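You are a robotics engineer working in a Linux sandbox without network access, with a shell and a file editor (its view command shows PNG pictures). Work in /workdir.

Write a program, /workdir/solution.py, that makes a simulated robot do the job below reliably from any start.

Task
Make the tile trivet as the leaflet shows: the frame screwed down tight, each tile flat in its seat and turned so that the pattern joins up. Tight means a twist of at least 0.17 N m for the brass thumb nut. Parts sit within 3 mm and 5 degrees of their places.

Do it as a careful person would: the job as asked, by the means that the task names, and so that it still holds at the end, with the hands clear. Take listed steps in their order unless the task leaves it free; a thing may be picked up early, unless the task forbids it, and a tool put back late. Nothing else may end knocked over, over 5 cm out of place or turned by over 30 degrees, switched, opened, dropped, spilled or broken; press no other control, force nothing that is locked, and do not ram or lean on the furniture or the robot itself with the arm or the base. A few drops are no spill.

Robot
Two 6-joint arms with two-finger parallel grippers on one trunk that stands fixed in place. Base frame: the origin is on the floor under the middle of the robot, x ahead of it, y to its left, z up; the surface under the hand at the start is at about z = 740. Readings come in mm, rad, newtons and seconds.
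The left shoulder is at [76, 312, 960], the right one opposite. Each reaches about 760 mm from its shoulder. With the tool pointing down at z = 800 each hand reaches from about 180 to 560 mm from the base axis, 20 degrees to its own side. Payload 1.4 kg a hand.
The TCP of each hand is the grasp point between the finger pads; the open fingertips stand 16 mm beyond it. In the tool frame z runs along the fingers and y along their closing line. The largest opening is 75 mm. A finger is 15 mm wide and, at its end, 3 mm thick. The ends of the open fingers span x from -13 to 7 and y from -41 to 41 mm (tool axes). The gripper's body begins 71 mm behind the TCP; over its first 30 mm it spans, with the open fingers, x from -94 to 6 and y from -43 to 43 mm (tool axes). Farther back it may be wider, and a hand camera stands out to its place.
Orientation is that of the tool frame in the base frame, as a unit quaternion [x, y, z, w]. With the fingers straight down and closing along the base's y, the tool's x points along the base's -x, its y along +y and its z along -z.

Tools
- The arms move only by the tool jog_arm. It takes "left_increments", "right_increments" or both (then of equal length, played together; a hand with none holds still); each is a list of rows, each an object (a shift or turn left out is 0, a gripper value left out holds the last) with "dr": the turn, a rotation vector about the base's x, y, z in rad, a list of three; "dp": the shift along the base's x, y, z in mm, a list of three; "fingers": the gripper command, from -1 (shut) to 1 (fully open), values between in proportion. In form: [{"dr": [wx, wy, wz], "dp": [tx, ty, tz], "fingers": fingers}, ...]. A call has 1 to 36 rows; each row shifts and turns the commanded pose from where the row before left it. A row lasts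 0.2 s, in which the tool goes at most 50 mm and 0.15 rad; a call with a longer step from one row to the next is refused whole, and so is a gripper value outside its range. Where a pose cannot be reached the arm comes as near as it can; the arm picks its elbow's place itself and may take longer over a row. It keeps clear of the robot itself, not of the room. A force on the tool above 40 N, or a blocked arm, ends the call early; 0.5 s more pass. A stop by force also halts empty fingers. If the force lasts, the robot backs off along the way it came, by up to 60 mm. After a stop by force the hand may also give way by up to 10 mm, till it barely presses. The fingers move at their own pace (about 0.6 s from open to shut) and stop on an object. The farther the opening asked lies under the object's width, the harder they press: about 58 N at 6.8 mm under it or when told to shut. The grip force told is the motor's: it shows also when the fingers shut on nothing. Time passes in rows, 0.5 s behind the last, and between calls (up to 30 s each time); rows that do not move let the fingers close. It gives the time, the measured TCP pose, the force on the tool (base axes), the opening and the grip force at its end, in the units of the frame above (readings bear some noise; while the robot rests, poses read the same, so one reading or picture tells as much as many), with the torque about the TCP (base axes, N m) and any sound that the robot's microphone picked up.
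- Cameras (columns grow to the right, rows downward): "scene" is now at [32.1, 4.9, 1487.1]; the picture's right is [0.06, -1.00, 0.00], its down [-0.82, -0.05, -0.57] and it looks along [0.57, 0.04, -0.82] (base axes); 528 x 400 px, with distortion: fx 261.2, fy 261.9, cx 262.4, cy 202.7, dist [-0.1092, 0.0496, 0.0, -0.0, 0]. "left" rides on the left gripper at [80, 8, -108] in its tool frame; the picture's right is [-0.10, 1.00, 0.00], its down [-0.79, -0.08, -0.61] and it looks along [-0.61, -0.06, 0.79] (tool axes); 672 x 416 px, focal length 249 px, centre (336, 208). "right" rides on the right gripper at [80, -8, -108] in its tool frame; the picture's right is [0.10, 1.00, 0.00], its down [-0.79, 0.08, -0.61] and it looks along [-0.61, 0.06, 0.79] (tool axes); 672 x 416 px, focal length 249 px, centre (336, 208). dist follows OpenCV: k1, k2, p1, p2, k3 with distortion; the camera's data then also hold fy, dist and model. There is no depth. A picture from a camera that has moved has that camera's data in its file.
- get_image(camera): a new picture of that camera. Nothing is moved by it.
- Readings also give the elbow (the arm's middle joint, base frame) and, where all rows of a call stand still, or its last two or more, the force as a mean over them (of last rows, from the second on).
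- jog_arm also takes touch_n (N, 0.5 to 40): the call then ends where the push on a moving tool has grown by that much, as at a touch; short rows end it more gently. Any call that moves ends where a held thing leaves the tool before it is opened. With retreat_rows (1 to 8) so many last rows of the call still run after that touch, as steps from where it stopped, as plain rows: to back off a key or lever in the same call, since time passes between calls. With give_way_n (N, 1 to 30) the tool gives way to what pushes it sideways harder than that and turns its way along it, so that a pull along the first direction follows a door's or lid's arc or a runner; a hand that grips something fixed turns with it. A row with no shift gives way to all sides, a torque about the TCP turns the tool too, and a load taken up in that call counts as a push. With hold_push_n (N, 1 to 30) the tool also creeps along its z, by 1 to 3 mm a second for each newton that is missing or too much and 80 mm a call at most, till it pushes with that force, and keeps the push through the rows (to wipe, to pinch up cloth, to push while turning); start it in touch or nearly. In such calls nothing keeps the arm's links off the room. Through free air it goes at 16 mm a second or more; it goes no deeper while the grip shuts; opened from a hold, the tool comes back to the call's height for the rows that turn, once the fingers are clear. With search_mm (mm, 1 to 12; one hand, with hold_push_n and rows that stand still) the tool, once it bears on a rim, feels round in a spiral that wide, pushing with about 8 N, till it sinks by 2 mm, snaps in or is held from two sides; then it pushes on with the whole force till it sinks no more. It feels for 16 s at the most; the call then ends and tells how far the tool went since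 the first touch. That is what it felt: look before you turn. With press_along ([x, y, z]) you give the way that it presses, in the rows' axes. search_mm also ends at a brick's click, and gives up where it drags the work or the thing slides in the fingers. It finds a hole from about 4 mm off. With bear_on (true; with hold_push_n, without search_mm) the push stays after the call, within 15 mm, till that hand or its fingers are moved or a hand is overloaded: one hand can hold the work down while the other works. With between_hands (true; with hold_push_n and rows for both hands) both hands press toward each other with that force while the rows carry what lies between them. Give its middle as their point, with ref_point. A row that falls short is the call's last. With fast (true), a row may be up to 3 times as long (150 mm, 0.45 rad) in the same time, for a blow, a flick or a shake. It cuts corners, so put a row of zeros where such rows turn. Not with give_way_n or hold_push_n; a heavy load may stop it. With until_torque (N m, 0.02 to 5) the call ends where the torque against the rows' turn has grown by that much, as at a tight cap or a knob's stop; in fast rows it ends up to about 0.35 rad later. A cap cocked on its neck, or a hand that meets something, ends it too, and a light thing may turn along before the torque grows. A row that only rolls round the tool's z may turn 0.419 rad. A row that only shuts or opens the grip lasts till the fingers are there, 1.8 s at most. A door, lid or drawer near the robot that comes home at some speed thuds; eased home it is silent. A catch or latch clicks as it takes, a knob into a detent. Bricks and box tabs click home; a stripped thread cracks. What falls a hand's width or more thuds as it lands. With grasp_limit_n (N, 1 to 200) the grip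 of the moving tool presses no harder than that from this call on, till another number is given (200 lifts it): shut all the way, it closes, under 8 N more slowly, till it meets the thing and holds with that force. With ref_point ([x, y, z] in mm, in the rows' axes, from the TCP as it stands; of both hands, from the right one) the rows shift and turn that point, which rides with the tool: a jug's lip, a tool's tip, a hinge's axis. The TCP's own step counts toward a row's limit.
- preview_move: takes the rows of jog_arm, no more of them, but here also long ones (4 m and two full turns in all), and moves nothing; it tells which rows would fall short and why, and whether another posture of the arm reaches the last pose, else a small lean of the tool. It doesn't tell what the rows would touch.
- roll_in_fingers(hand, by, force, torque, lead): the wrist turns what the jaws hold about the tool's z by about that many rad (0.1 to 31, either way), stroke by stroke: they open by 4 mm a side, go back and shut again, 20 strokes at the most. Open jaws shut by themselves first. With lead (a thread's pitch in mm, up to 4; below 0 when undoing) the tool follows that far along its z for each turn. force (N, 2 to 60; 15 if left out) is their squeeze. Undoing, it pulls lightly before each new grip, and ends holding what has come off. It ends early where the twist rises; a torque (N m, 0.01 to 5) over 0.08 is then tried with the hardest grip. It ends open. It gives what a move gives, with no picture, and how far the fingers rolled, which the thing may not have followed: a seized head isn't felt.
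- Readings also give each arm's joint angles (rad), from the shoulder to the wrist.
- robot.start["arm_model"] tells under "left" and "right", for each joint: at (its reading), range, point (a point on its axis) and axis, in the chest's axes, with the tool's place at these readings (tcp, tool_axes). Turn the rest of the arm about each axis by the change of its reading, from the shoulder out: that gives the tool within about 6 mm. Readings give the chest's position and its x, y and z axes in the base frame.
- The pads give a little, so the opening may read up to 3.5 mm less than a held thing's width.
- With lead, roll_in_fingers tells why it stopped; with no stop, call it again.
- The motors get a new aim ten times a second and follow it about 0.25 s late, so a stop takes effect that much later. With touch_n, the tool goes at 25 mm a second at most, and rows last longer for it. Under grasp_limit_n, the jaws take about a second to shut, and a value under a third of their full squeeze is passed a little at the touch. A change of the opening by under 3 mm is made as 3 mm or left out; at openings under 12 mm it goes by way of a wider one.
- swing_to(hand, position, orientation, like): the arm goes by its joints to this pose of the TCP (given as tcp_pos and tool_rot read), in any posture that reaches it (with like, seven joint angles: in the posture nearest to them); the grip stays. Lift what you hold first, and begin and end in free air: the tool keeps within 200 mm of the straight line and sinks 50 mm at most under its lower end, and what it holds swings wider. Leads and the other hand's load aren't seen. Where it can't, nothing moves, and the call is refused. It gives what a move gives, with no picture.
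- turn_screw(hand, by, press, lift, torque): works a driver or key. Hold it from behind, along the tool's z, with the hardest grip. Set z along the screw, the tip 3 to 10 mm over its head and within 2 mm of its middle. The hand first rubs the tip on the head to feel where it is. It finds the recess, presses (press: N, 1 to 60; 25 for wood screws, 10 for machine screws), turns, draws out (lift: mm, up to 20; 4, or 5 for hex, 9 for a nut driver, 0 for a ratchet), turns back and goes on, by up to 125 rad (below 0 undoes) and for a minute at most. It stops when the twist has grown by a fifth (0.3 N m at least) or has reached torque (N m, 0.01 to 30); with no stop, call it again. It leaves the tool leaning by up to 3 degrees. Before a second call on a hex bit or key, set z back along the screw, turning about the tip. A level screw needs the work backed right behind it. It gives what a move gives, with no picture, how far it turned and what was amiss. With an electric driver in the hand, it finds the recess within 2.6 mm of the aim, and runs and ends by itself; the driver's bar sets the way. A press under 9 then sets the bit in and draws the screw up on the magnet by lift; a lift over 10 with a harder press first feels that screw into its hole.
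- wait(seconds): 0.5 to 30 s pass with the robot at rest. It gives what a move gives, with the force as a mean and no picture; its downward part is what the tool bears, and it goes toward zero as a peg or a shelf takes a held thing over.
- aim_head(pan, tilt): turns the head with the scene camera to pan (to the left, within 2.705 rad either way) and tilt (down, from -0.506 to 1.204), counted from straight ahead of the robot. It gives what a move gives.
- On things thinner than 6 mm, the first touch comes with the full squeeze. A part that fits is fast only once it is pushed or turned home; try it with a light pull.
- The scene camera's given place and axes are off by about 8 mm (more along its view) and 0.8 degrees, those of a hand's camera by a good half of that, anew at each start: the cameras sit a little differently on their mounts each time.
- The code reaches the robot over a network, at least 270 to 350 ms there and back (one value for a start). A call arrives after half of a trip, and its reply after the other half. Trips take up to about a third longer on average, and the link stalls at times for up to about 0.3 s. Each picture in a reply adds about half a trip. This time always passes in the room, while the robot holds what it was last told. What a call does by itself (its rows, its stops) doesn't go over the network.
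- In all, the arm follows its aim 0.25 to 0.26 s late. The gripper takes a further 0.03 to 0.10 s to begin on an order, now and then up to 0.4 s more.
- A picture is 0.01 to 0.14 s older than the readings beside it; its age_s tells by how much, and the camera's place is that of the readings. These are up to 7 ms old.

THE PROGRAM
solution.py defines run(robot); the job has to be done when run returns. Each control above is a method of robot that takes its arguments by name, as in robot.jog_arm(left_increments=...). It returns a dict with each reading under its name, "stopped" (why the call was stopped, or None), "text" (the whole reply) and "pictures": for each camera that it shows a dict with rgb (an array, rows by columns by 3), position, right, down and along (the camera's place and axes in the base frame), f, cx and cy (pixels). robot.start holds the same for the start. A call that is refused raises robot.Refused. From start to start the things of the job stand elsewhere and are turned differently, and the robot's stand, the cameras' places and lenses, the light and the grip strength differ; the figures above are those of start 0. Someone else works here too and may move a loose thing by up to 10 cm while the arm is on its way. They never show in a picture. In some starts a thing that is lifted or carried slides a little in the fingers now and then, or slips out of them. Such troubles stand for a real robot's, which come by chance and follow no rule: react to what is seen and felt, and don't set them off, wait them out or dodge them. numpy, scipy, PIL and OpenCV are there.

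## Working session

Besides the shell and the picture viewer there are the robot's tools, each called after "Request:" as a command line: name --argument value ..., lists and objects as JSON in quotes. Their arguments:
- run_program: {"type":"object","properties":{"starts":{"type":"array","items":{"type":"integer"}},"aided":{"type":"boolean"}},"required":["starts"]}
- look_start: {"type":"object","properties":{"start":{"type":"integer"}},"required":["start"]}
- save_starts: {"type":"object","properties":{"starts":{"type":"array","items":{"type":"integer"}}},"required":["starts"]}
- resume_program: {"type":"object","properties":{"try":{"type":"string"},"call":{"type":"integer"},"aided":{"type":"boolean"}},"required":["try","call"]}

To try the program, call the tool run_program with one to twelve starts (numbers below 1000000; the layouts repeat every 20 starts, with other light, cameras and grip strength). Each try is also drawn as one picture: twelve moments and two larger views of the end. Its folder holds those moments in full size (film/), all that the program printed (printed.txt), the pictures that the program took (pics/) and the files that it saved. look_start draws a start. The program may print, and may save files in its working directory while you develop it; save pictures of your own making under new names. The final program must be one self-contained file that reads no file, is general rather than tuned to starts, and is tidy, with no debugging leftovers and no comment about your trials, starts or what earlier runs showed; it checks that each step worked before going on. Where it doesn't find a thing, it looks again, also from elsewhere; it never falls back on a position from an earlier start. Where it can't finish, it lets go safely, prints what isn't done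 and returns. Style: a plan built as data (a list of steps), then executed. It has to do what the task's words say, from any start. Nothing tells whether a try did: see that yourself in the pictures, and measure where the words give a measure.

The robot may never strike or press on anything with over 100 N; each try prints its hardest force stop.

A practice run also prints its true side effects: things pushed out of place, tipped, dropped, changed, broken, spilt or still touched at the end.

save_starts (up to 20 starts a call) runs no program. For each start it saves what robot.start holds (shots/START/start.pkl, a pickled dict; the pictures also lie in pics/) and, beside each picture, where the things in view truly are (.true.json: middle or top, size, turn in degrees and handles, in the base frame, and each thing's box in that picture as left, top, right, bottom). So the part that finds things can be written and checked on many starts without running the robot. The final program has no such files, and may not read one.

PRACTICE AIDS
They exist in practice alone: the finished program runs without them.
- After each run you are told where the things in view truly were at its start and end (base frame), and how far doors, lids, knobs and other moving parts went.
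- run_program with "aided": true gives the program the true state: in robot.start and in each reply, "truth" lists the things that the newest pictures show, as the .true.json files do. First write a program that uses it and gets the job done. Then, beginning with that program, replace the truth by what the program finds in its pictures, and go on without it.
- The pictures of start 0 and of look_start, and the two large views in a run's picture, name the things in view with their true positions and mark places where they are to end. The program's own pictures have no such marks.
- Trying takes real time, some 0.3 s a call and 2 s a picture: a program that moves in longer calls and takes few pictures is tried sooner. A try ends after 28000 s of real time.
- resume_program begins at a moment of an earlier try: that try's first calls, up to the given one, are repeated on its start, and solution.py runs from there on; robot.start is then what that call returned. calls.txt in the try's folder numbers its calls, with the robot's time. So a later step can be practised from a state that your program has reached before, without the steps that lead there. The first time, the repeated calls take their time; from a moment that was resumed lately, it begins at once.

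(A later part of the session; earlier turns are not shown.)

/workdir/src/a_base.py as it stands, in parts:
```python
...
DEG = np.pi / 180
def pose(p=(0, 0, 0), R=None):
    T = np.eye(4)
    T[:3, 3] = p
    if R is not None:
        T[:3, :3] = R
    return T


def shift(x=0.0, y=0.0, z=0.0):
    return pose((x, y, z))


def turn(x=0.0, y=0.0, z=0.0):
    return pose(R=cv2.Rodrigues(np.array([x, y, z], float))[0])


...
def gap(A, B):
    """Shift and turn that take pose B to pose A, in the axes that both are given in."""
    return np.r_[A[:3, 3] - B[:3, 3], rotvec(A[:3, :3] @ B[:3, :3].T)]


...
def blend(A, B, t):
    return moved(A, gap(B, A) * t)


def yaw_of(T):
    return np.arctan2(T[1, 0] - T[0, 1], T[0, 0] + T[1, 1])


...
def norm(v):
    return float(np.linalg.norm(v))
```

```bash
cd /workdir; cat > src/b_arm.py <<'E'

# ---------------------------------------------------------------- arm geometry
# Joints: base yaw, shoulder, elbow, wrist pitch, wrist side, roll.

SIDE = {"left": 1.0, "right": -1.0}
UPPER_ARM, FOREARM, ELBOW_BEND = 264.0, float(np.hypot(245, 60)), float(np.arctan2(60, 245))
WRIST, HAND, TCP_OFFSET, SHOULDER_OFFSET = 74.05, 166.3, 44.0, 20.0
JOINT_LOW = np.array([-2.5, -1.5, 0.40, -1.53, -1.53, -2.05])
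JOINT_HIGH = np.array([2.5, 2.05, 3.05, 1.53, 1.53, 2.05])
FINGERS_DOWN = turn(y=np.pi)
TIP = np.array([6.0, 0.0, 16.0])  # the corner of the fingertips that is lowest when the hand leans outward
FULL_OPENING = 75.0


def base_of(name):
    return np.array([60.0, 300.0 * SIDE[name], 960.0])


def forward(name, q):
    fore, lean = q[1] + q[2] - ELBOW_BEND, np.pi - q[1] - q[2] - q[3]
    out = SHOULDER_OFFSET + UPPER_ARM * np.sin(q[1]) + FOREARM * np.sin(fore) + WRIST * np.sin(lean)
    up = UPPER_ARM * np.cos(q[1]) + FOREARM * np.cos(fore) - WRIST * np.cos(lean)
    R = (turn(z=q[0]) @ turn(y=-lean) @ turn(x=q[4]) @ FINGERS_DOWN @ turn(z=q[5]))[:3, :3]
    return pose(base_of(name) + [out * np.cos(q[0]), out * np.sin(q[0]), up] + R @ [TCP_OFFSET, 0, HAND], R)


def inverse(name, T):
    """Joint angles for a tool pose; the elbow comes out straight where the pose is too far away."""
    wrist = T[:3, 3] - T[:3, :3] @ [TCP_OFFSET, 0, HAND] - base_of(name)
    yaw = np.arctan2(wrist[1], wrist[0])
    local = turn(z=-yaw) @ T
    side, lean = np.arcsin(np.clip(local[1, 2], -1, 1)), np.arctan2(local[0, 2], -local[2, 2])
    roll = yaw_of((turn(y=-lean) @ turn(x=side) @ FINGERS_DOWN).T @ pose(R=local[:3, :3]))
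    out = np.hypot(wrist[0], wrist[1]) - SHOULDER_OFFSET - WRIST * np.sin(lean)
    up = wrist[2] + WRIST * np.cos(lean)
    bend = np.arccos(np.clip((out ** 2 + up ** 2 - UPPER_ARM ** 2 - FOREARM ** 2) / (2 * UPPER_ARM * FOREARM), -1, 1))
    shoulder = np.arctan2(out, up) - np.arctan2(FOREARM * np.sin(bend), UPPER_ARM + FOREARM * np.cos(bend))
    elbow = bend + ELBOW_BEND
    return np.array([yaw, shoulder, elbow, np.pi - lean - shoulder - elbow, side, roll])


def joint_margin(q):
    return float(min((q - JOINT_LOW).min(), (JOINT_HIGH - q).min()))


def jacobian(pose_of, q):
    T = pose_of(q)
    return np.column_stack([gap(pose_of(q + 1e-5 * axis), T) / 1e-5 for axis in np.eye(6)])


def hand_pose(tip, azimuth, lean, side=0.0):
    """The tool pose with the fingertips' corner at tip, the fingers leaning toward the azimuth."""
    return pose(tip) @ turn(z=azimuth) @ turn(x=side) @ turn(y=-lean) @ FINGERS_DOWN @ pose(-TIP)


def bearing(name, point):
    d = np.asarray(point)[:2] - base_of(name)[:2]
    return np.arctan2(d[1], d[0])


def gravity_load(q):
    """The weight's moment on shoulder and elbow, as a share of that of the outstretched arm."""
    fore = np.sin(q[1] + q[2] - ELBOW_BEND)
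    return np.array([0.55 * np.sin(q[1]) + 0.45 * np.sin(fore), fore])


# ---------------------------------------------------------------- moving a soft arm with friction

FRICTION = np.array([7.0, 14.0, 11.0, 26.0, 20.0, 16.0]) * 1e-3  # rad by which a joint trails its command
LOAD_FRICTION = 22e-3  # added at the shoulder under the full weight
SCATTER = np.array([2.0, 2.5, 7.0, 2.0, 2.0, 2.0]) * 1e-3  # how exactly a joint makes a small step
STIFFNESS = np.array([80.0, 80.0, 80.0, 10.0, 10.0, 10.0]) * 1e3  # N mm / rad
SUBSETS = [np.array(s) for s in itertools.product((False, True), repeat=6) if any(s)]


class Trouble(Exception):
    """A step did not work out; the plan may try it again."""


class Arm:
    """One arm: its readings, its calibration, and moves that allow for the joints' friction."""

    def __init__(self, robot, name):
        self.robot, self.name = robot, name
        self.calibration = np.zeros(11)  # joint zeros, sag of shoulder and elbow, shift of the base
        self.extra_lag = np.zeros((2, 6))  # learnt, for each direction
        self.read(robot.start)
        self.command = self.q.copy()

    def read(self, reply):
        s = SIDE[self.name]
        a = np.array(reply[self.name + "_joint angles"])
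        q = np.array([-s * a[0], a[1], a[3], a[4], s * (a[5] - np.pi / 2), -s * a[6]])
        told = pose(reply[self.name + "_tcp_pos"], Rotation.from_quat(reply[self.name + "_tool_rot"]).as_matrix())
        weight = 1 / np.array([0.1, 0.1, 0.1, 1e-3, 1e-3, 1e-3])
        J = jacobian(lambda j: forward(self.name, j), q) * weight[:, None]
        self.q = q + np.linalg.solve(J.T @ J + np.eye(6) / 1e-3 ** 2, J.T @ (gap(told, forward(self.name, q)) * weight))
        self.opening = reply[self.name + "_opening"]
        self.reply = reply

    def true_pose(self, q, calibration=None):
        c = self.calibration if calibration is None else calibration
        return pose(c[8:]) @ forward(self.name, q + self.joint_errors(q, c))

    @staticmethod
    def joint_errors(q, c):
        return c[:6] + np.r_[0, c[6:8] * gravity_load(q), 0, 0, 0]

    @property
    def tool(self):
        return self.true_pose(self.q)

    def joints_for(self, T):
        q = inverse(self.name, pose(-self.calibration[8:]) @ T)
        return q - self.joint_errors(q - self.calibration[:6], self.calibration)

    def margin(self, T):
        """How far (rad) the joints stay from their ends, with the command that holds them there."""
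        true_bend = inverse(self.name, pose(-self.calibration[8:]) @ T)[2]
        return min(joint_margin(self.joints_for(T)) - 0.03, true_bend - JOINT_LOW[2])

    def lead(self, q, direction):
        """How far the command has to run ahead of joints that move in these directions."""
        width = FRICTION + np.eye(6)[1] * LOAD_FRICTION * abs(gravity_load(q)[0])
        return direction * (width + np.where(direction > 0, self.extra_lag[0], self.extra_lag[1]))

    def send(self, commands, fingers=None, **options):
        """Plays joint commands as rows; fingers maps the index of a command to an opening."""
        rows, last = [], self.command
        for index, command in enumerate(commands):
            command = np.clip(command, JOINT_LOW, JOINT_HIGH)
            whole = gap(forward(self.name, command), forward(self.name, last))
            count = int(max(norm(whole[:3]) / 45, norm(whole[3:]) / 0.14)) + 1
            poses = [forward(self.name, q) for q in np.linspace(last, command, count + 1)]
            steps = [gap(b, a) for a, b in zip(poses, poses[1:])]
            new = [{"dp": d[:3].tolist(), "dr": d[3:].tolist()} for d in steps]
            if fingers and index in fingers:
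                new[0]["fingers"] = float(np.clip(2 * fingers[index] / FULL_OPENING - 1, -1, 1))
            rows += new
            last = command
        self.command = last
        for first in range(0, len(rows), 36):
            self.read(self.robot.jog_arm(**{self.name + "_increments": rows[first:first + 36]}, **options))
            if self.reply["stopped"]:
                why = self.reply["stopped"]
                self.take_command()
                raise Trouble(f"the {self.name} arm was stopped: {why}")

    def take_command(self):
        """After a stop the commanded pose is unknown: set it anew, a little above where the hand is."""
        self.command = self.q.copy()
        for lift in (10, 30, 0):
            q = np.clip(inverse(self.name, shift(z=lift) @ forward(self.name, self.q)), JOINT_LOW + 0.05, JOINT_HIGH - 0.05)
            T = forward(self.name, q)
            try:
                self.read(self.robot.swing_to(hand=self.name, position=T[:3, 3].tolist(),
                                              orientation=Rotation.from_matrix(T[:3, :3]).as_quat().tolist()))
            except self.robot.Refused:
                continue
            self.command = q
            return

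    def leading(self, path, start):
        """Commands that make the joints follow the path from start on."""
        steps = np.diff([start] + list(path), axis=0)
        return [q + self.lead(q, np.clip(step / 1.5e-3, -1, 1)) for q, step in zip(path, steps)]

    def line(self, start, goal, step=40.0, spin=0.13):
        """Joint waypoints along a straight line of the tool, slower toward its end."""
        whole = gap(goal, start)
        count = max(norm(whole[:3]) / step, norm(whole[3:]) / spin, 1e-3)
        ease = [count - left for left in (0.75, 0.2) if left < count]
        marks = (list(np.linspace(0, ease[0], int(np.ceil(ease[0])) + 1)[1:-1]) if ease else []) + ease + [count]
        return [self.joints_for(blend(start, goal, mark / count)) for mark in marks]

    def follow(self, path, opening=None):
        """Runs along joint waypoints and leaves the command where it holds the joints still."""
        commands = self.leading(path, self.q)
        self.send(commands + [commands[-1], path[-1]], None if opening is None else {0: opening})

    def nudge(self, change):
        """A small step of some joints while the others stay stuck; learns how far they trail."""
        start, direction = self.q, np.sign(change)
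        lead = self.lead(start, direction)
        goal = start + change
        self.send([start + 0.8 * lead, goal + lead, goal + lead, goal + lead, goal])
        short = np.clip((goal - self.q) * direction, -6e-3, 6e-3)
        self.extra_lag[0] += 0.6 * short * (direction > 0)
        self.extra_lag[1] += 0.6 * short * (direction < 0)
        self.extra_lag = np.clip(self.extra_lag, -0.6 * FRICTION - 4e-3, 0.6 * FRICTION + 6e-3)

    def best_step(self, goal, part, weight):
        """The joint step expected to leave the least weighted error of a point that the hand carries."""
        error = weight @ gap(goal @ part, self.tool @ part)
        J = weight @ jacobian(lambda q: self.true_pose(q) @ part, self.q)
        noise = (J ** 2).sum(0) * SCATTER ** 2
        best = (error @ error, np.zeros(6))
        for used in SUBSETS:
            A = J[:, used]
            step = np.linalg.solve(A.T @ A + np.eye(used.sum()) * 0.03 / 0.03 ** 2, A.T @ error)
            cost = norm(error - A @ step) ** 2 + noise[used].sum()
            if cost < best[0]:
                best = (cost, np.zeros(6))
                best[1][used] = step
        return best[1]

    def miss(self, goal, part, weight):
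        return float(np.abs(weight @ gap(goal @ part, self.tool @ part)).max())

    def settle(self, goal, weight, part=pose(TIP), tries=5):
        """Brings the tool to the goal, going by the readings, till the weighted error is under one."""
        for _ in range(tries):
            if self.miss(goal, part, weight) < 1:
                return True
            step = self.best_step(goal, part, weight)
            if not step.any():
                break
            self.nudge(step)
        return self.miss(goal, part, weight) < 1

    def grip(self, opening, rows=3, **options):
        self.send([self.command] * rows, {0: opening}, **options)


def tolerance(along, across, up, tilt=1.5, spin=1.5, azimuth=0.0):
    """Weights for errors: mm along and across the azimuth and upward, degrees of tilt and spin."""
    axes = np.kron(np.eye(2), turn(z=-azimuth)[:3, :3])
    return np.diag(1 / np.array([along, across, up, tilt * DEG, tilt * DEG, spin * DEG])) @ axes

E
cat > devlib.py <<'E'

import pickle
np.set_printoptions(precision=2,suppress=True,linewidth=170)
class Rec:
    """dev only: records calls"""
    def __init__(s,r): s.r=r; s.start=r.start; s.Refused=r.Refused; s.log=[]; s.t=0; s.n=0; s.truth=r.start.get('truth')
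    def __getattr__(s,name):
        def f(**k):
            o=getattr(s.r,name)(**k); s.n+=1; s.t=o.get('time_s',s.t)
            if o.get('pictures') and 'truth' in o: s.truth=o['truth']
            return o
        return f
E
cat > ex5.py <<'E'
def run(robot):
    r=Rec(robot); rng=np.random.default_rng(1); log=[]
    for name in SIDE:
        a=Arm(r,name); s=SIDE[name]
        send=a.send
        def logged(c,*k,**kw):
            q0=a.q.copy(); send(c,*k,**kw); log.append((name,q0,np.array(c),a.q.copy()))
        a.send=logged
        for i in range(14):
            while 1:
                p=[rng.uniform(300,640),s*rng.uniform(-40,420),rng.uniform(830,850)]
                T=hand_pose(p,bearing(name,p)+rng.uniform(-.9,.9),rng.uniform(0,.7))
                if a.margin(T)>.03 and a.margin(shift(z=20)@T)>.03: break
            a.follow(a.line(a.tool,shift(z=20)@T)); e0=gap(a.tool,shift(z=20)@T)
            a.follow(a.line(a.tool,T,8)); e1=gap(a.tool,T)
            n=r.n; W=tolerance(.4,.4,1.5,1,.5); ok=a.settle(T,W,tries=8)
            print(name,e0[:3],e1[:3],ok,r.n-n,gap(a.tool@pose(TIP),T@pose(TIP))*[1,1,1,57,57,57])
        print(a.extra_lag*1000)
        a.follow(a.line(a.tool,hand_pose([260,s*450,950],0,0)))
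    pickle.dump(log,open('log.pkl','wb'))
E
cat src/a_base.py src/b_arm.py devlib.py ex5.py > solution.py; python3 - <<'E'
exec(open('solution.py').read())
q=np.array([.3,.5,1.2,.9,.3,.7]); print(inverse('left',forward('left',q)))
d=pickle.load(open('shots/0/start.pkl','rb'))
class R: start=d
for n in SIDE: a=Arm(R,n); print(a.q,a.tool[:3,3],d[n+'_tcp_pos'])
E
```

```text
[0.3 0.5 1.2 0.9 0.3 0.7]
[0.65 0.09 1.68 1.37 0.   0.64] [249.33 478.61 991.3 ] [249.3, 478.6, 991.3]
[-0.51  0.12  1.79  1.27  0.01 -0.49] [ 272.42 -439.73  959.4 ] [272.4, -439.8, 959.4]
```

Request:
run_program --starts '[2,3]' --aided true

```text
start 2: the program ran to its end; ended at 355 s after 171 calls; force stops 0; side effects: none; picture: runs/007_start2/film.png
truly, at the start (base frame, mm): light frame rail middle [533.0, -143.0, 760.0], turned 0.0 degrees; light frame rail middle [533.0, -255.0, 760.0], turned 0.0 degrees; dark frame rail middle [533.0, -199.0, 760.0], turned 0.0 degrees; dark frame rail middle [533.0, -311.0, 760.0], turned 0.0 degrees; middle tile middle [448.0, 208.0, 754.0], turned -86.0 degrees; edge tile middle [494.0, 425.0, 754.0], turned 169.0 degrees; edge tile middle [476.0, 351.0, 754.0], turned 13.0 degrees; edge tile middle [530.0, 208.0, 754.0], turned -178.0 degrees; edge tile middle [612.0, 294.0, 754.0], turned -88.0 degrees; corner tile middle [365.0, 322.0, 746.0], turned -2.0 degrees; corner tile middle [408.0, 470.0, 753.0], turned -14.0 degrees; corner tile middle [690.0, 299.0, 754.0], turned 110.0 degrees; corner tile middle [624.0, 423.0, 754.0], turned -42.0 degrees; brass thumb nut middle [349.0, -371.0, 748.0], turned -11.0 degrees; brass thumb nut middle [399.0, -279.0, 748.0], turned 24.0 degrees; brass thumb nut middle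 [597.0, -380.0, 756.0], turned 22.0 degrees
truly, at the end (base frame, mm): light frame rail middle [533.0, -143.0, 760.0], turned 0.0 degrees; light frame rail middle [533.0, -255.0, 760.0], turned 0.0 degrees; dark frame rail middle [533.0, -199.0, 760.0], turned 0.0 degrees; dark frame rail middle [533.0, -311.0, 760.0], turned 0.0 degrees; middle tile middle [448.0, 208.0, 754.0], turned -86.0 degrees; edge tile middle [494.0, 425.0, 754.0], turned 169.0 degrees; edge tile middle [476.0, 351.0, 754.0], turned 13.0 degrees; edge tile middle [530.0, 208.0, 754.0], turned -178.0 degrees; edge tile middle [612.0, 294.0, 754.0], turned -88.0 degrees; corner tile middle [365.0, 322.0, 746.0], turned -2.0 degrees; corner tile middle [408.0, 470.0, 753.0], turned -14.0 degrees; corner tile middle [690.0, 299.0, 754.0], turned 110.0 degrees; corner tile middle [624.0, 423.0, 754.0], turned -42.0 degrees; brass thumb nut middle [349.0, -371.0, 748.0], turned -11.0 degrees; brass thumb nut middle [399.0, -279.0, 748.0], turned 24.0 degrees; brass thumb nut middle [597.0, -380.0, 756.0], turned 22.0 degrees
.26  0.72 -7.29] [-2.02  0.07 -8.11] False 8 [-2.32  0.45 -5.25  0.16 -0.77  0.09]
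left [-1.63 -0.16 -3.19] [-1.56  0.36 -4.31] False 8 [-0.5   0.72  3.72  0.32 -0.61 -0.09]
left [-3.63 -1.54 -3.46] [-1.99 -2.51  1.33] False 8 [-0.69 -0.11 -0.44  1.49 -0.39  0.08]
left [-2.38  0.48 -3.04] [ 0.63 -0.41  2.43] True 7 [-0.16  0.22  0.27  0.86 -0.02 -0.25]
left [-0.55 -1.44 -1.11] [-0.65 -2.25  2.21] False 7 [ 0.16 -0.24 -1.62  0.91 -0.45 -0.18]
left [-2.96  0.56 -3.3 ] [ 2.22 -0.03  2.49] False 3 [ 0.28  0.15  0.28 -0.08  0.33  0.56]
left [-0.06 -0.15  3.13] [ 0.9  -0.32  1.52] True 4 [ 0.15 -0.31 -0.41  0.05  0.22  0.34]
left [-3.06 -1.29 -2.6 ] [-1.81 -1.07 -2.89] True 7 [-0.06  0.29 -1.01  0.5  -0.3   0.09]
left [-2.42 -2.28  1.5 ] [ 0.19 -1.05 -0.14] True 3 [-0.06 -0.17 -0.3   0.38  0.44 -0.02]
left [-1.72  1.86 -3.77] [-0.32 -0.14 -0.34] True 0 [-0.39 -0.11 -0.36  0.06  0.24  0.2 ]
left [ 0.06 -2.08  2.26] [ 0.43 -1.81 -0.51] False 5 [-0.06 -0.05 -0.03  1.02 -0.27  0.13]
left [ 1.01 -1.27  1.13] [-0.37 -1.74  0.07] True 2 [ 0.33 -0.01  0.13  0.83 -0.42  0.2 ]
[[ 0.    0.51  0.   -2.27 -1.98 -1.23]
 [ 0.    8.79  0.   -2.58 -1.41 -1.84]]
right [ 1.04 -2.26  1.42] [ 1.52 -1.01  0.23] True 6 [-0.13  0.    1.35  0.54  0.31  0.16]
right [-1.93 -0.18 -0.73] [1.69 0.5  2.85] True 7 [ 0.35 -0.15 -0.17 -0.35  0.01  0.35]
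right [ 1.02 -1.22 -0.31] [-1.64 -1.2   0.09] True 5 [-0.2   0.22 -0.92  0.14  0.08 -0.17]
right [-1.88 -2.62  0.75] [1.8  0.08 3.52] True 2 [-0.22  0.26 -0.34 -0.02  0.46 -0.02]
right [-1.34 -0.84 -1.08] [ 1.34 -0.05  3.73] True 1 [ 0.17 -0.05 -1.    0.13  0.51 -0.48]
right [ 1.41 -0.31 -0.09] [ 0.08 -0.63  3.09] True 3 [-0.04  0.19  1.24  0.79  0.15 -0.3 ]
right [-1.76 -3.73 -2.37] [ 0.78 -1.09  0.4 ] True 5 [-0.38  0.13  0.83  0.75  0.84  0.32]
right [ 2.79  1.48 -0.11] [0.6  0.59 0.29] True 2 [ 0.19  0.2  -1.5  -0.23  0.27  0.03]
right [-0.91 -0.18 -0.99] [-0.04 -0.05  1.45] True 0 [-0.04 -0.11  1.45 -0.2  -0.02  0.28]
right [0.32 2.06 1.62] [-0.28  0.44  0.79] True 4 [ 0.09  0.03  1.08 -0.13 -0.15  0.04]
right [-3.92  0.26  1.13] [-0.11  0.6   2.22] False 3 [-0.05  0.21  2.04 -0.21  0.07  0.2 ]
right [-0.59  1.56 -2.04] [-1.14  0.33 -0.48] False 1 [ 0.06  0.32 -2.03 -0.16 -0.41  0.12]
right [-0.    0.29  1.28] [-2.11  0.39 -0.16] True 8 [ 0.3   0.    0.19 -0.33 -0.04 -0.16]
right [-0.29 -2.1  -1.78] [-0.12 -1.81  2.29] True 3 [ 0.38 -0.11 -0.21  0.8   0.25 -0.02]
[[ 0.   -1.26  0.   -0.81  2.44  1.81]
 [ 0.    4.35  0.   -3.58 -1.31  1.95]]

start 3: the program ran to its end; ended at 363 s after 167 calls; force stops 0; side effects: none; picture: runs/007_start3/film.png
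truly, at the start (base frame, mm): light frame rail middle [533.0, -243.0, 760.0], turned 0.0 degrees; light frame rail middle [533.0, -355.0, 760.0], turned 0.0 degrees; dark frame rail middle [533.0, -299.0, 760.0], turned 0.0 degrees; dark frame rail middle [533.0, -411.0, 760.0], turned 0.0 degrees; middle tile middle [467.0, 99.0, 754.0], turned -53.0 degrees; edge tile middle [458.0, 203.0, 754.0], turned 71.0 degrees; edge tile middle [532.0, 329.0, 754.0], turned 86.0 degrees; edge tile middle [569.0, 116.0, 754.0], turned -142.0 degrees; edge tile middle [673.0, 197.0, 754.0], turned 84.0 degrees; corner tile middle [431.0, 365.0, 754.0], turned -169.0 degrees; corner tile middle [355.0, 260.0, 746.0], turned 83.0 degrees; corner tile middle [683.0, 118.0, 754.0], turned -123.0 degrees; corner tile middle [701.0, 271.0, 754.0], turned -24.0 degrees; brass thumb nut middle [495.0, -566.0, 748.0], turned -101.0 degrees; brass thumb nut middle [402.0, -499.0, 749.0], turned -13.0 degrees; brass thumb nut middle [701.0, -434.0, 756.0], turned -43.0 degrees
truly, at the end (base frame, mm): light frame rail middle [533.0, -243.0, 760.0], turned 0.0 degrees; light frame rail middle [533.0, -355.0, 760.0], turned 0.0 degrees; dark frame rail middle [533.0, -299.0, 760.0], turned 0.0 degrees; dark frame rail middle [533.0, -411.0, 760.0], turned 0.0 degrees; middle tile middle [467.0, 99.0, 754.0], turned -53.0 degrees; edge tile middle [458.0, 203.0, 754.0], turned 71.0 degrees; edge tile middle [532.0, 329.0, 754.0], turned 86.0 degrees; edge tile middle [569.0, 116.0, 754.0], turned -142.0 degrees; edge tile middle [673.0, 197.0, 754.0], turned 84.0 degrees; corner tile middle [431.0, 365.0, 754.0], turned -169.0 degrees; corner tile middle [355.0, 260.0, 746.0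], turned 83.0 degrees; corner tile middle [683.0, 118.0, 754.0], turned -123.0 degrees; corner tile middle [701.0, 271.0, 754.0], turned -24.0 degrees; brass thumb nut middle [495.0, -566.0, 748.0], turned -101.0 degrees; brass thumb nut middle [402.0, -499.0, 749.0], turned -13.0 degrees; brass thumb nut middle [701.0, -434.0, 756.0], turned -43.0 degrees

left [ 0.1   0.32 -2.72] [ -6.97   1.23 -12.82] True 4 [-0.4   0.19  0.73 -0.48  0.12 -0.12]
left [-2.2   1.67 -2.52] [-1.8   2.25 -1.87] False 8 [-1.54  0.84 -3.2  -0.4  -0.55 -0.06]
left [-3.47  0.74 -3.73] [-2.87 -0.03 -3.75] True 7 [-0.04  0.18 -0.29  0.66 -0.34  0.4 ]
left [-3.91 -0.29 -4.15] [ 0.15 -1.21 -0.25] True 7 [ 0.2   0.25 -1.18  0.61 -0.21  0.38]
left [-1.11  1.27 -5.49] [ 0.89 -1.37 -2.72] False 8 [ 0.57  0.32  0.47 -0.08  0.13  0.15]
left [-2.55 -2.24 -4.7 ] [ 0.86 -2.01  1.32] True 3 [-0.05  0.12 -0.31  0.87 -0.21 -0.28]
left [-3.28 -0.65 -3.56] [ 0.98 -0.27 -0.59] True 1 [ 0.3  -0.12 -0.83  0.07  0.01  0.14]
left [-1.75 -0.69 -4.87] [-2.43 -1.18 -5.31] False 1 [ 0.11 -0.2  -2.43  0.54 -0.07 -0.25]
left [-3.23 -3.63  0.37] [ 1.94 -1.48 -2.61] True 4 [-0.06  0.25  0.59  0.36  0.    0.01]
left [-2.34  5.43 -5.77] [ 0.76 -0.01 -2.06] False 8 [ 0.3   0.64 -2.28 -0.09  0.57 -0.01]
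left [-0.95 -0.33  1.56] [ 0.79 -2.17  0.96] False 8 [ 0.5   0.38 -1.74  0.74  0.21  0.25]
left [ 0.89 -2.65  3.58] [-0.36 -0.59  0.92] True 2 [-0.13  0.23  0.85  0.66 -0.23  0.11]
[[ 0.   -5.73  0.   -0.08 -5.04  1.79]
 [ 0.   14.4   0.   -3.86  4.28  5.04]]
right [0.83 1.36 1.25] [1.32 0.67 0.9 ] True 3 [-0.19  0.21  0.99 -0.15  0.3   0.13]
right [-2.74 -0.69 -3.33] [0.96 1.5  0.07] False 3 [ 0.45  0.15 -0.16  0.14  0.04  0.16]
right [-0.1   1.37  0.75] [1.62 0.54 0.34] True 1 [-0.27  0.27  0.1  -0.08  0.36 -0.05]
right [-1.01 -1.31 -1.65] [1.23 0.38 1.73] True 5 [ 0.39 -0.21  1.35  0.37  0.38 -0.29]
right [-1.06 -0.53 -2.75] [ 0.21 -0.07 -1.69] False 0 [ 0.13 -0.08 -1.7   0.01  0.3  -0.19]
right [ 1.64  0.61 -1.22] [ 1.07  0.2  -1.11] True 1 [ 0.19 -0.05 -1.1   0.19  0.33 -0.23]
right [-2.23 -2.92 -3.11] [ 0.4  -0.03 -0.3 ] True 0 [ 0.36 -0.01 -0.3   0.04  0.1   0.29]
right [-0.96  1.06 -0.61] [ 0.05  1.86 -0.7 ] True 5 [-0.12 -0.17  1.01 -0.48 -0.65 -0.02]
right [-0.75  0.6  -5.52] [ 2.07  0.03 -0.84] True 6 [-0.2   0.22 -0.37 -0.02  0.66  0.07]
right [-0.47  1.42 -1.39] [0.61 2.5  1.82] True 3 [ 0.16  0.31  0.51 -0.77 -0.32  0.18]
right [ 0.8  -1.13  0.33] [ 1.62 -0.06 -0.8 ] True 2 [-0.18 -0.09 -0.81  0.14  0.39  0.43]
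right [-0.82  0.45 -0.25] [2.32 0.54 1.53] True 3 [ 0.07  0.1  -0.96 -0.19  0.3  -0.4 ]
right [3.93 2.17 4.73] [ 1.85  0.51 -0.01] True 3 [ 0.25 -0.23 -0.36  0.13  0.54  0.24]
right [-2.03 -0.84 -2.38] [ 1.01 -0.51  1.59] False 8 [ 0.51 -0.19  1.07 -0.26  0.67 -0.2 ]
[[ 0.   -3.15  0.   -6.22  2.08  1.51]
 [ 0.   14.4   0.    0.61 -3.15  1.08]]
```

```bash
cd /workdir; ls -ld --time-style=full-iso runs/007*/solution.py runs/007*/film
cat > t.py <<'E'
exec(open('src/a_base.py').read()+open('src/b_arm.py').read())
import pickle
np.set_printoptions(precision=1,suppress=True,linewidth=170)
for run in ['007_start2','007_start3']:
  L=pickle.load(open(f'runs/{run}/log.pkl','rb'))
  for name in SIDE:
    print(run,name)
    for j in range(6):
        s=''
        for sg in (1,-1):
            big=[];small=[];stuck=[]
            for n,q0,c,q1 in L:
                if n!=name: continue
                d=c[-2][j]-c[-1][j]
                if d*sg<1e-3: continue
                lag=(c[-2][j]-q1[j])*sg*1000; mv=(q1[j]-q0[j])*sg*1000
                (big if abs(c[-1][j]-q0[j])>.012 else small if mv>1.5 else stuck).append((lag,gravity_load(q1)[0],gravity_load(q1)[1]))
            f=lambda a:'%2d %5.1f+-%3.1f'%(len(a),np.mean([x[0] for x in a]),np.std([x[0] for x in a])) if a else ' '*13
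            s+=f' [{sg:+d}] big {f(big)} small {f(small)} stuck {f(stuck)}'
            if j==1 and len(big+small)>3:
                A=np.array(big+small); p=np.polyfit(A[:,1],A[:,0],1); s+=' fit %s r%.1f'%(p,np.std(A[:,0]-np.polyval(p,A[:,1])))
        print(' j',j,s)
E
python3 t.py
```

```text
drwxr-xr-x 2 agent agent  4096 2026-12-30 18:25:00.490027837 +0000 runs/007_start2/film
-rw-r--r-- 1 agent agent 14354 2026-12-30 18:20:58.340755385 +0000 runs/007_start2/solution.py
drwxr-xr-x 2 agent agent  4096 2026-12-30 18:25:08.890028191 +0000 runs/007_start3/film
-rw-r--r-- 1 agent agent 14354 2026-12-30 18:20:58.389513380 +0000 runs/007_start3/solution.py
007_start2 left
 j 0  [+1] big  8   9.9+-2.0 small  1   4.9+-0.0 stuck  5   5.5+-2.9 [-1] big  7   7.1+-2.0 small  1   2.8+-0.0 stuck              
 j 1  [+1] big 22  26.2+-4.9 small 12  27.5+-4.5 stuck  2  32.5+-3.2 fit [21.7 11.6] r3.9 [-1] big  9  30.3+-14.1 small  7  41.0+-4.0 stuck  4  37.5+-15.2 fit [37.5  7.6] r10.2
 j 2  [+1] big 16  14.7+-5.3 small               stuck               [-1] big 13  22.7+-9.5 small               stuck              
 j 3  [+1] big 12  29.4+-6.3 small  7  22.2+-1.8 stuck  3  27.8+-1.1 [-1] big 18  27.3+-4.7 small  9  20.6+-10.5 stuck  2  28.0+-0.6
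 j 4  [+1] big  9  20.7+-1.9 small 26  16.9+-4.9 stuck  8  13.7+-8.4 [-1] big  7  20.7+-2.9 small  7  14.6+-2.3 stuck  9  14.9+-6.5
 j 5  [+1] big  8  21.0+-2.1 small 18  11.4+-4.7 stuck 10  14.7+-4.4 [-1] big  8  15.8+-3.8 small 20   9.5+-4.1 stuck  3  10.4+-4.6
007_start2 right
 j 0  [+1] big  8   8.3+-4.5 small  1   8.6+-0.0 stuck  3   4.3+-0.2 [-1] big  7   6.5+-1.7 small  1   2.6+-0.0 stuck  1   6.9+-0.0
 j 1  [+1] big 23  27.2+-6.8 small  9  22.2+-6.2 stuck  2  27.5+-2.2 fit [37.7  3.3] r3.2 [-1] big  6  26.2+-5.5 small  4  20.0+-4.5 stuck  1  28.3+-0.0 fit [32.3 12.9] r4.0
 j 2  [+1] big 20  14.0+-5.5 small               stuck               [-1] big  9  19.8+-6.1 small               stuck              
 j 3  [+1] big 13  26.1+-11.0 small  7  23.9+-2.6 stuck  2  28.1+-0.7 [-1] big 16  28.1+-5.3 small  9  20.2+-3.7 stuck  4  24.1+-1.6
 j 4  [+1] big  7  16.4+-8.0 small 18  20.4+-3.4 stuck  7   8.5+-8.3 [-1] big  8  20.2+-6.0 small 10  19.5+-5.2 stuck  9  15.6+-10.7
 j 5  [+1] big  7  18.2+-4.9 small 15  15.5+-3.6 stuck  7  11.8+-6.6 [-1] big  7  17.4+-6.0 small 10  13.7+-5.7 stuck  4  11.9+-7.1
007_start3 left
 j 0  [+1] big  8  10.8+-3.5 small  3   4.9+-2.5 stuck  2   5.1+-1.8 [-1] big  7   9.9+-3.6 small  2   6.2+-1.6 stuck  1   8.8+-0.0
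 j 1  [+1] big 21  25.7+-6.4 small  7  24.0+-4.6 stuck               fit [21.4 11.2] r5.3 [-1] big  6  28.7+-13.5 small 10  39.7+-4.6 stuck  8  40.6+-10.1 fit [32.8 13.9] r8.4
 j 2  [+1] big 16  10.0+-7.2 small               stuck               [-1] big 13  23.9+-9.4 small               stuck              
 j 3  [+1] big 13  29.7+-13.8 small 12  26.3+-3.5 stuck  2  28.0+-0.3 [-1] big 17  24.3+-6.4 small 14  20.9+-5.2 stuck  3  30.5+-2.9
 j 4  [+1] big  8  18.8+-2.1 small 23  15.4+-3.7 stuck  4   8.9+-7.3 [-1] big  8  25.0+-4.4 small 18  20.3+-5.3 stuck  3  11.7+-10.9
 j 5  [+1] big  9  23.3+-5.0 small 18  15.2+-3.5 stuck  6  17.0+-5.4 [-1] big  7  23.6+-3.8 small 16  15.0+-5.9 stuck  4  20.0+-1.4
007_start3 right
 j 0  [+1] big  8   7.0+-3.6 small               stuck  3   3.5+-0.7 [-1] big  6  10.2+-3.5 small  3   5.5+-1.2 stuck  2   3.7+-1.5
 j 1  [+1] big 22  24.7+-7.0 small  5  26.0+-5.7 stuck               fit [32.2  4.3] r4.6 [-1] big  6  27.8+-7.3 small  2  22.6+-3.2 stuck  7  37.5+-5.5 fit [42.9 10.2] r3.9
 j 2  [+1] big 20  16.9+-5.0 small               stuck               [-1] big  9  19.1+-7.1 small               stuck              
 j 3  [+1] big 14  21.9+-7.6 small 14  21.0+-3.0 stuck               [-1] big 16  27.3+-4.6 small  4  26.3+-5.0 stuck  1  31.8+-0.0
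 j 4  [+1] big  6  16.1+-11.6 small 11  14.0+-6.6 stuck  5  17.6+-6.1 [-1] big  8  20.0+-2.7 small 12  17.0+-3.4 stuck  9  11.9+-7.7
 j 5  [+1] big  8  18.7+-6.5 small 14  16.2+-4.0 stuck  2  10.9+-2.5 [-1] big  6  25.1+-3.9 small 11  12.8+-4.2 stuck  4  12.0+-7.4
```

```bash
cd /workdir; ls; ls src runs; cat src/a_base.py
```

```text
cal1.pkl
calF.pkl
calib.py
devlib.py
ex1.py
ex2.py
ex3.py
ex4.py
ex5.py
exlib.py
kin.py
kin0.py
mm.py
models0.py
mont.py
pics
runs
shots
solution.py
src
start0
t.py
t2.py
tr.py
v
runs:
002_start1
003_start0
004_start0
005_start20
006_start0
007_start2
007_start3

src:
a_base.py
b_arm.py
c_render.py
"""Builds the tile trivet: rails, thumb nuts and tiles, each guided by the hand cameras."""
import itertools
from dataclasses import dataclass, field

import cv2
import numpy as np
from numpy.lib.stride_tricks import sliding_window_view
from scipy.optimize import least_squares
from scipy.spatial import ConvexHull
from scipy.spatial.transform import Rotation

# ---------------------------------------------------------------- poses (4 x 4, mm)

DEG = np.pi / 180


def pose(p=(0, 0, 0), R=None):
    T = np.eye(4)
    T[:3, 3] = p
    if R is not None:
        T[:3, :3] = R
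    return T


def shift(x=0.0, y=0.0, z=0.0):
    return pose((x, y, z))


def turn(x=0.0, y=0.0, z=0.0):
    return pose(R=cv2.Rodrigues(np.array([x, y, z], float))[0])


def inv(T):
    return pose(-T[:3, :3].T @ T[:3, 3], T[:3, :3].T)


def apply(T, points):
    return np.asarray(points, float) @ T[:3, :3].T + T[:3, 3]


def rotvec(R):
    return Rotation.from_matrix(R[:3, :3]).as_rotvec()


def gap(A, B):
    """Shift and turn that take pose B to pose A, in the axes that both are given in."""
    return np.r_[A[:3, 3] - B[:3, 3], rotvec(A[:3, :3] @ B[:3, :3].T)]


def moved(T, d):
    """The inverse of gap: T shifted by d[:3] and turned about its own origin by d[3:]."""
    return pose(T[:3, 3] + d[:3], turn(*d[3:])[:3, :3] @ T[:3, :3])


def blend(A, B, t):
    return moved(A, gap(B, A) * t)


def yaw_of(T):
    return np.arctan2(T[1, 0] - T[0, 1], T[0, 0] + T[1, 1])


def tilt_of(T):
    return np.arccos(np.clip(T[2, 2], -1, 1))


def wrap(a, period=2 * np.pi):
    return (a + period / 2) % period - period / 2


def norm(v):
    return float(np.linalg.norm(v))
```

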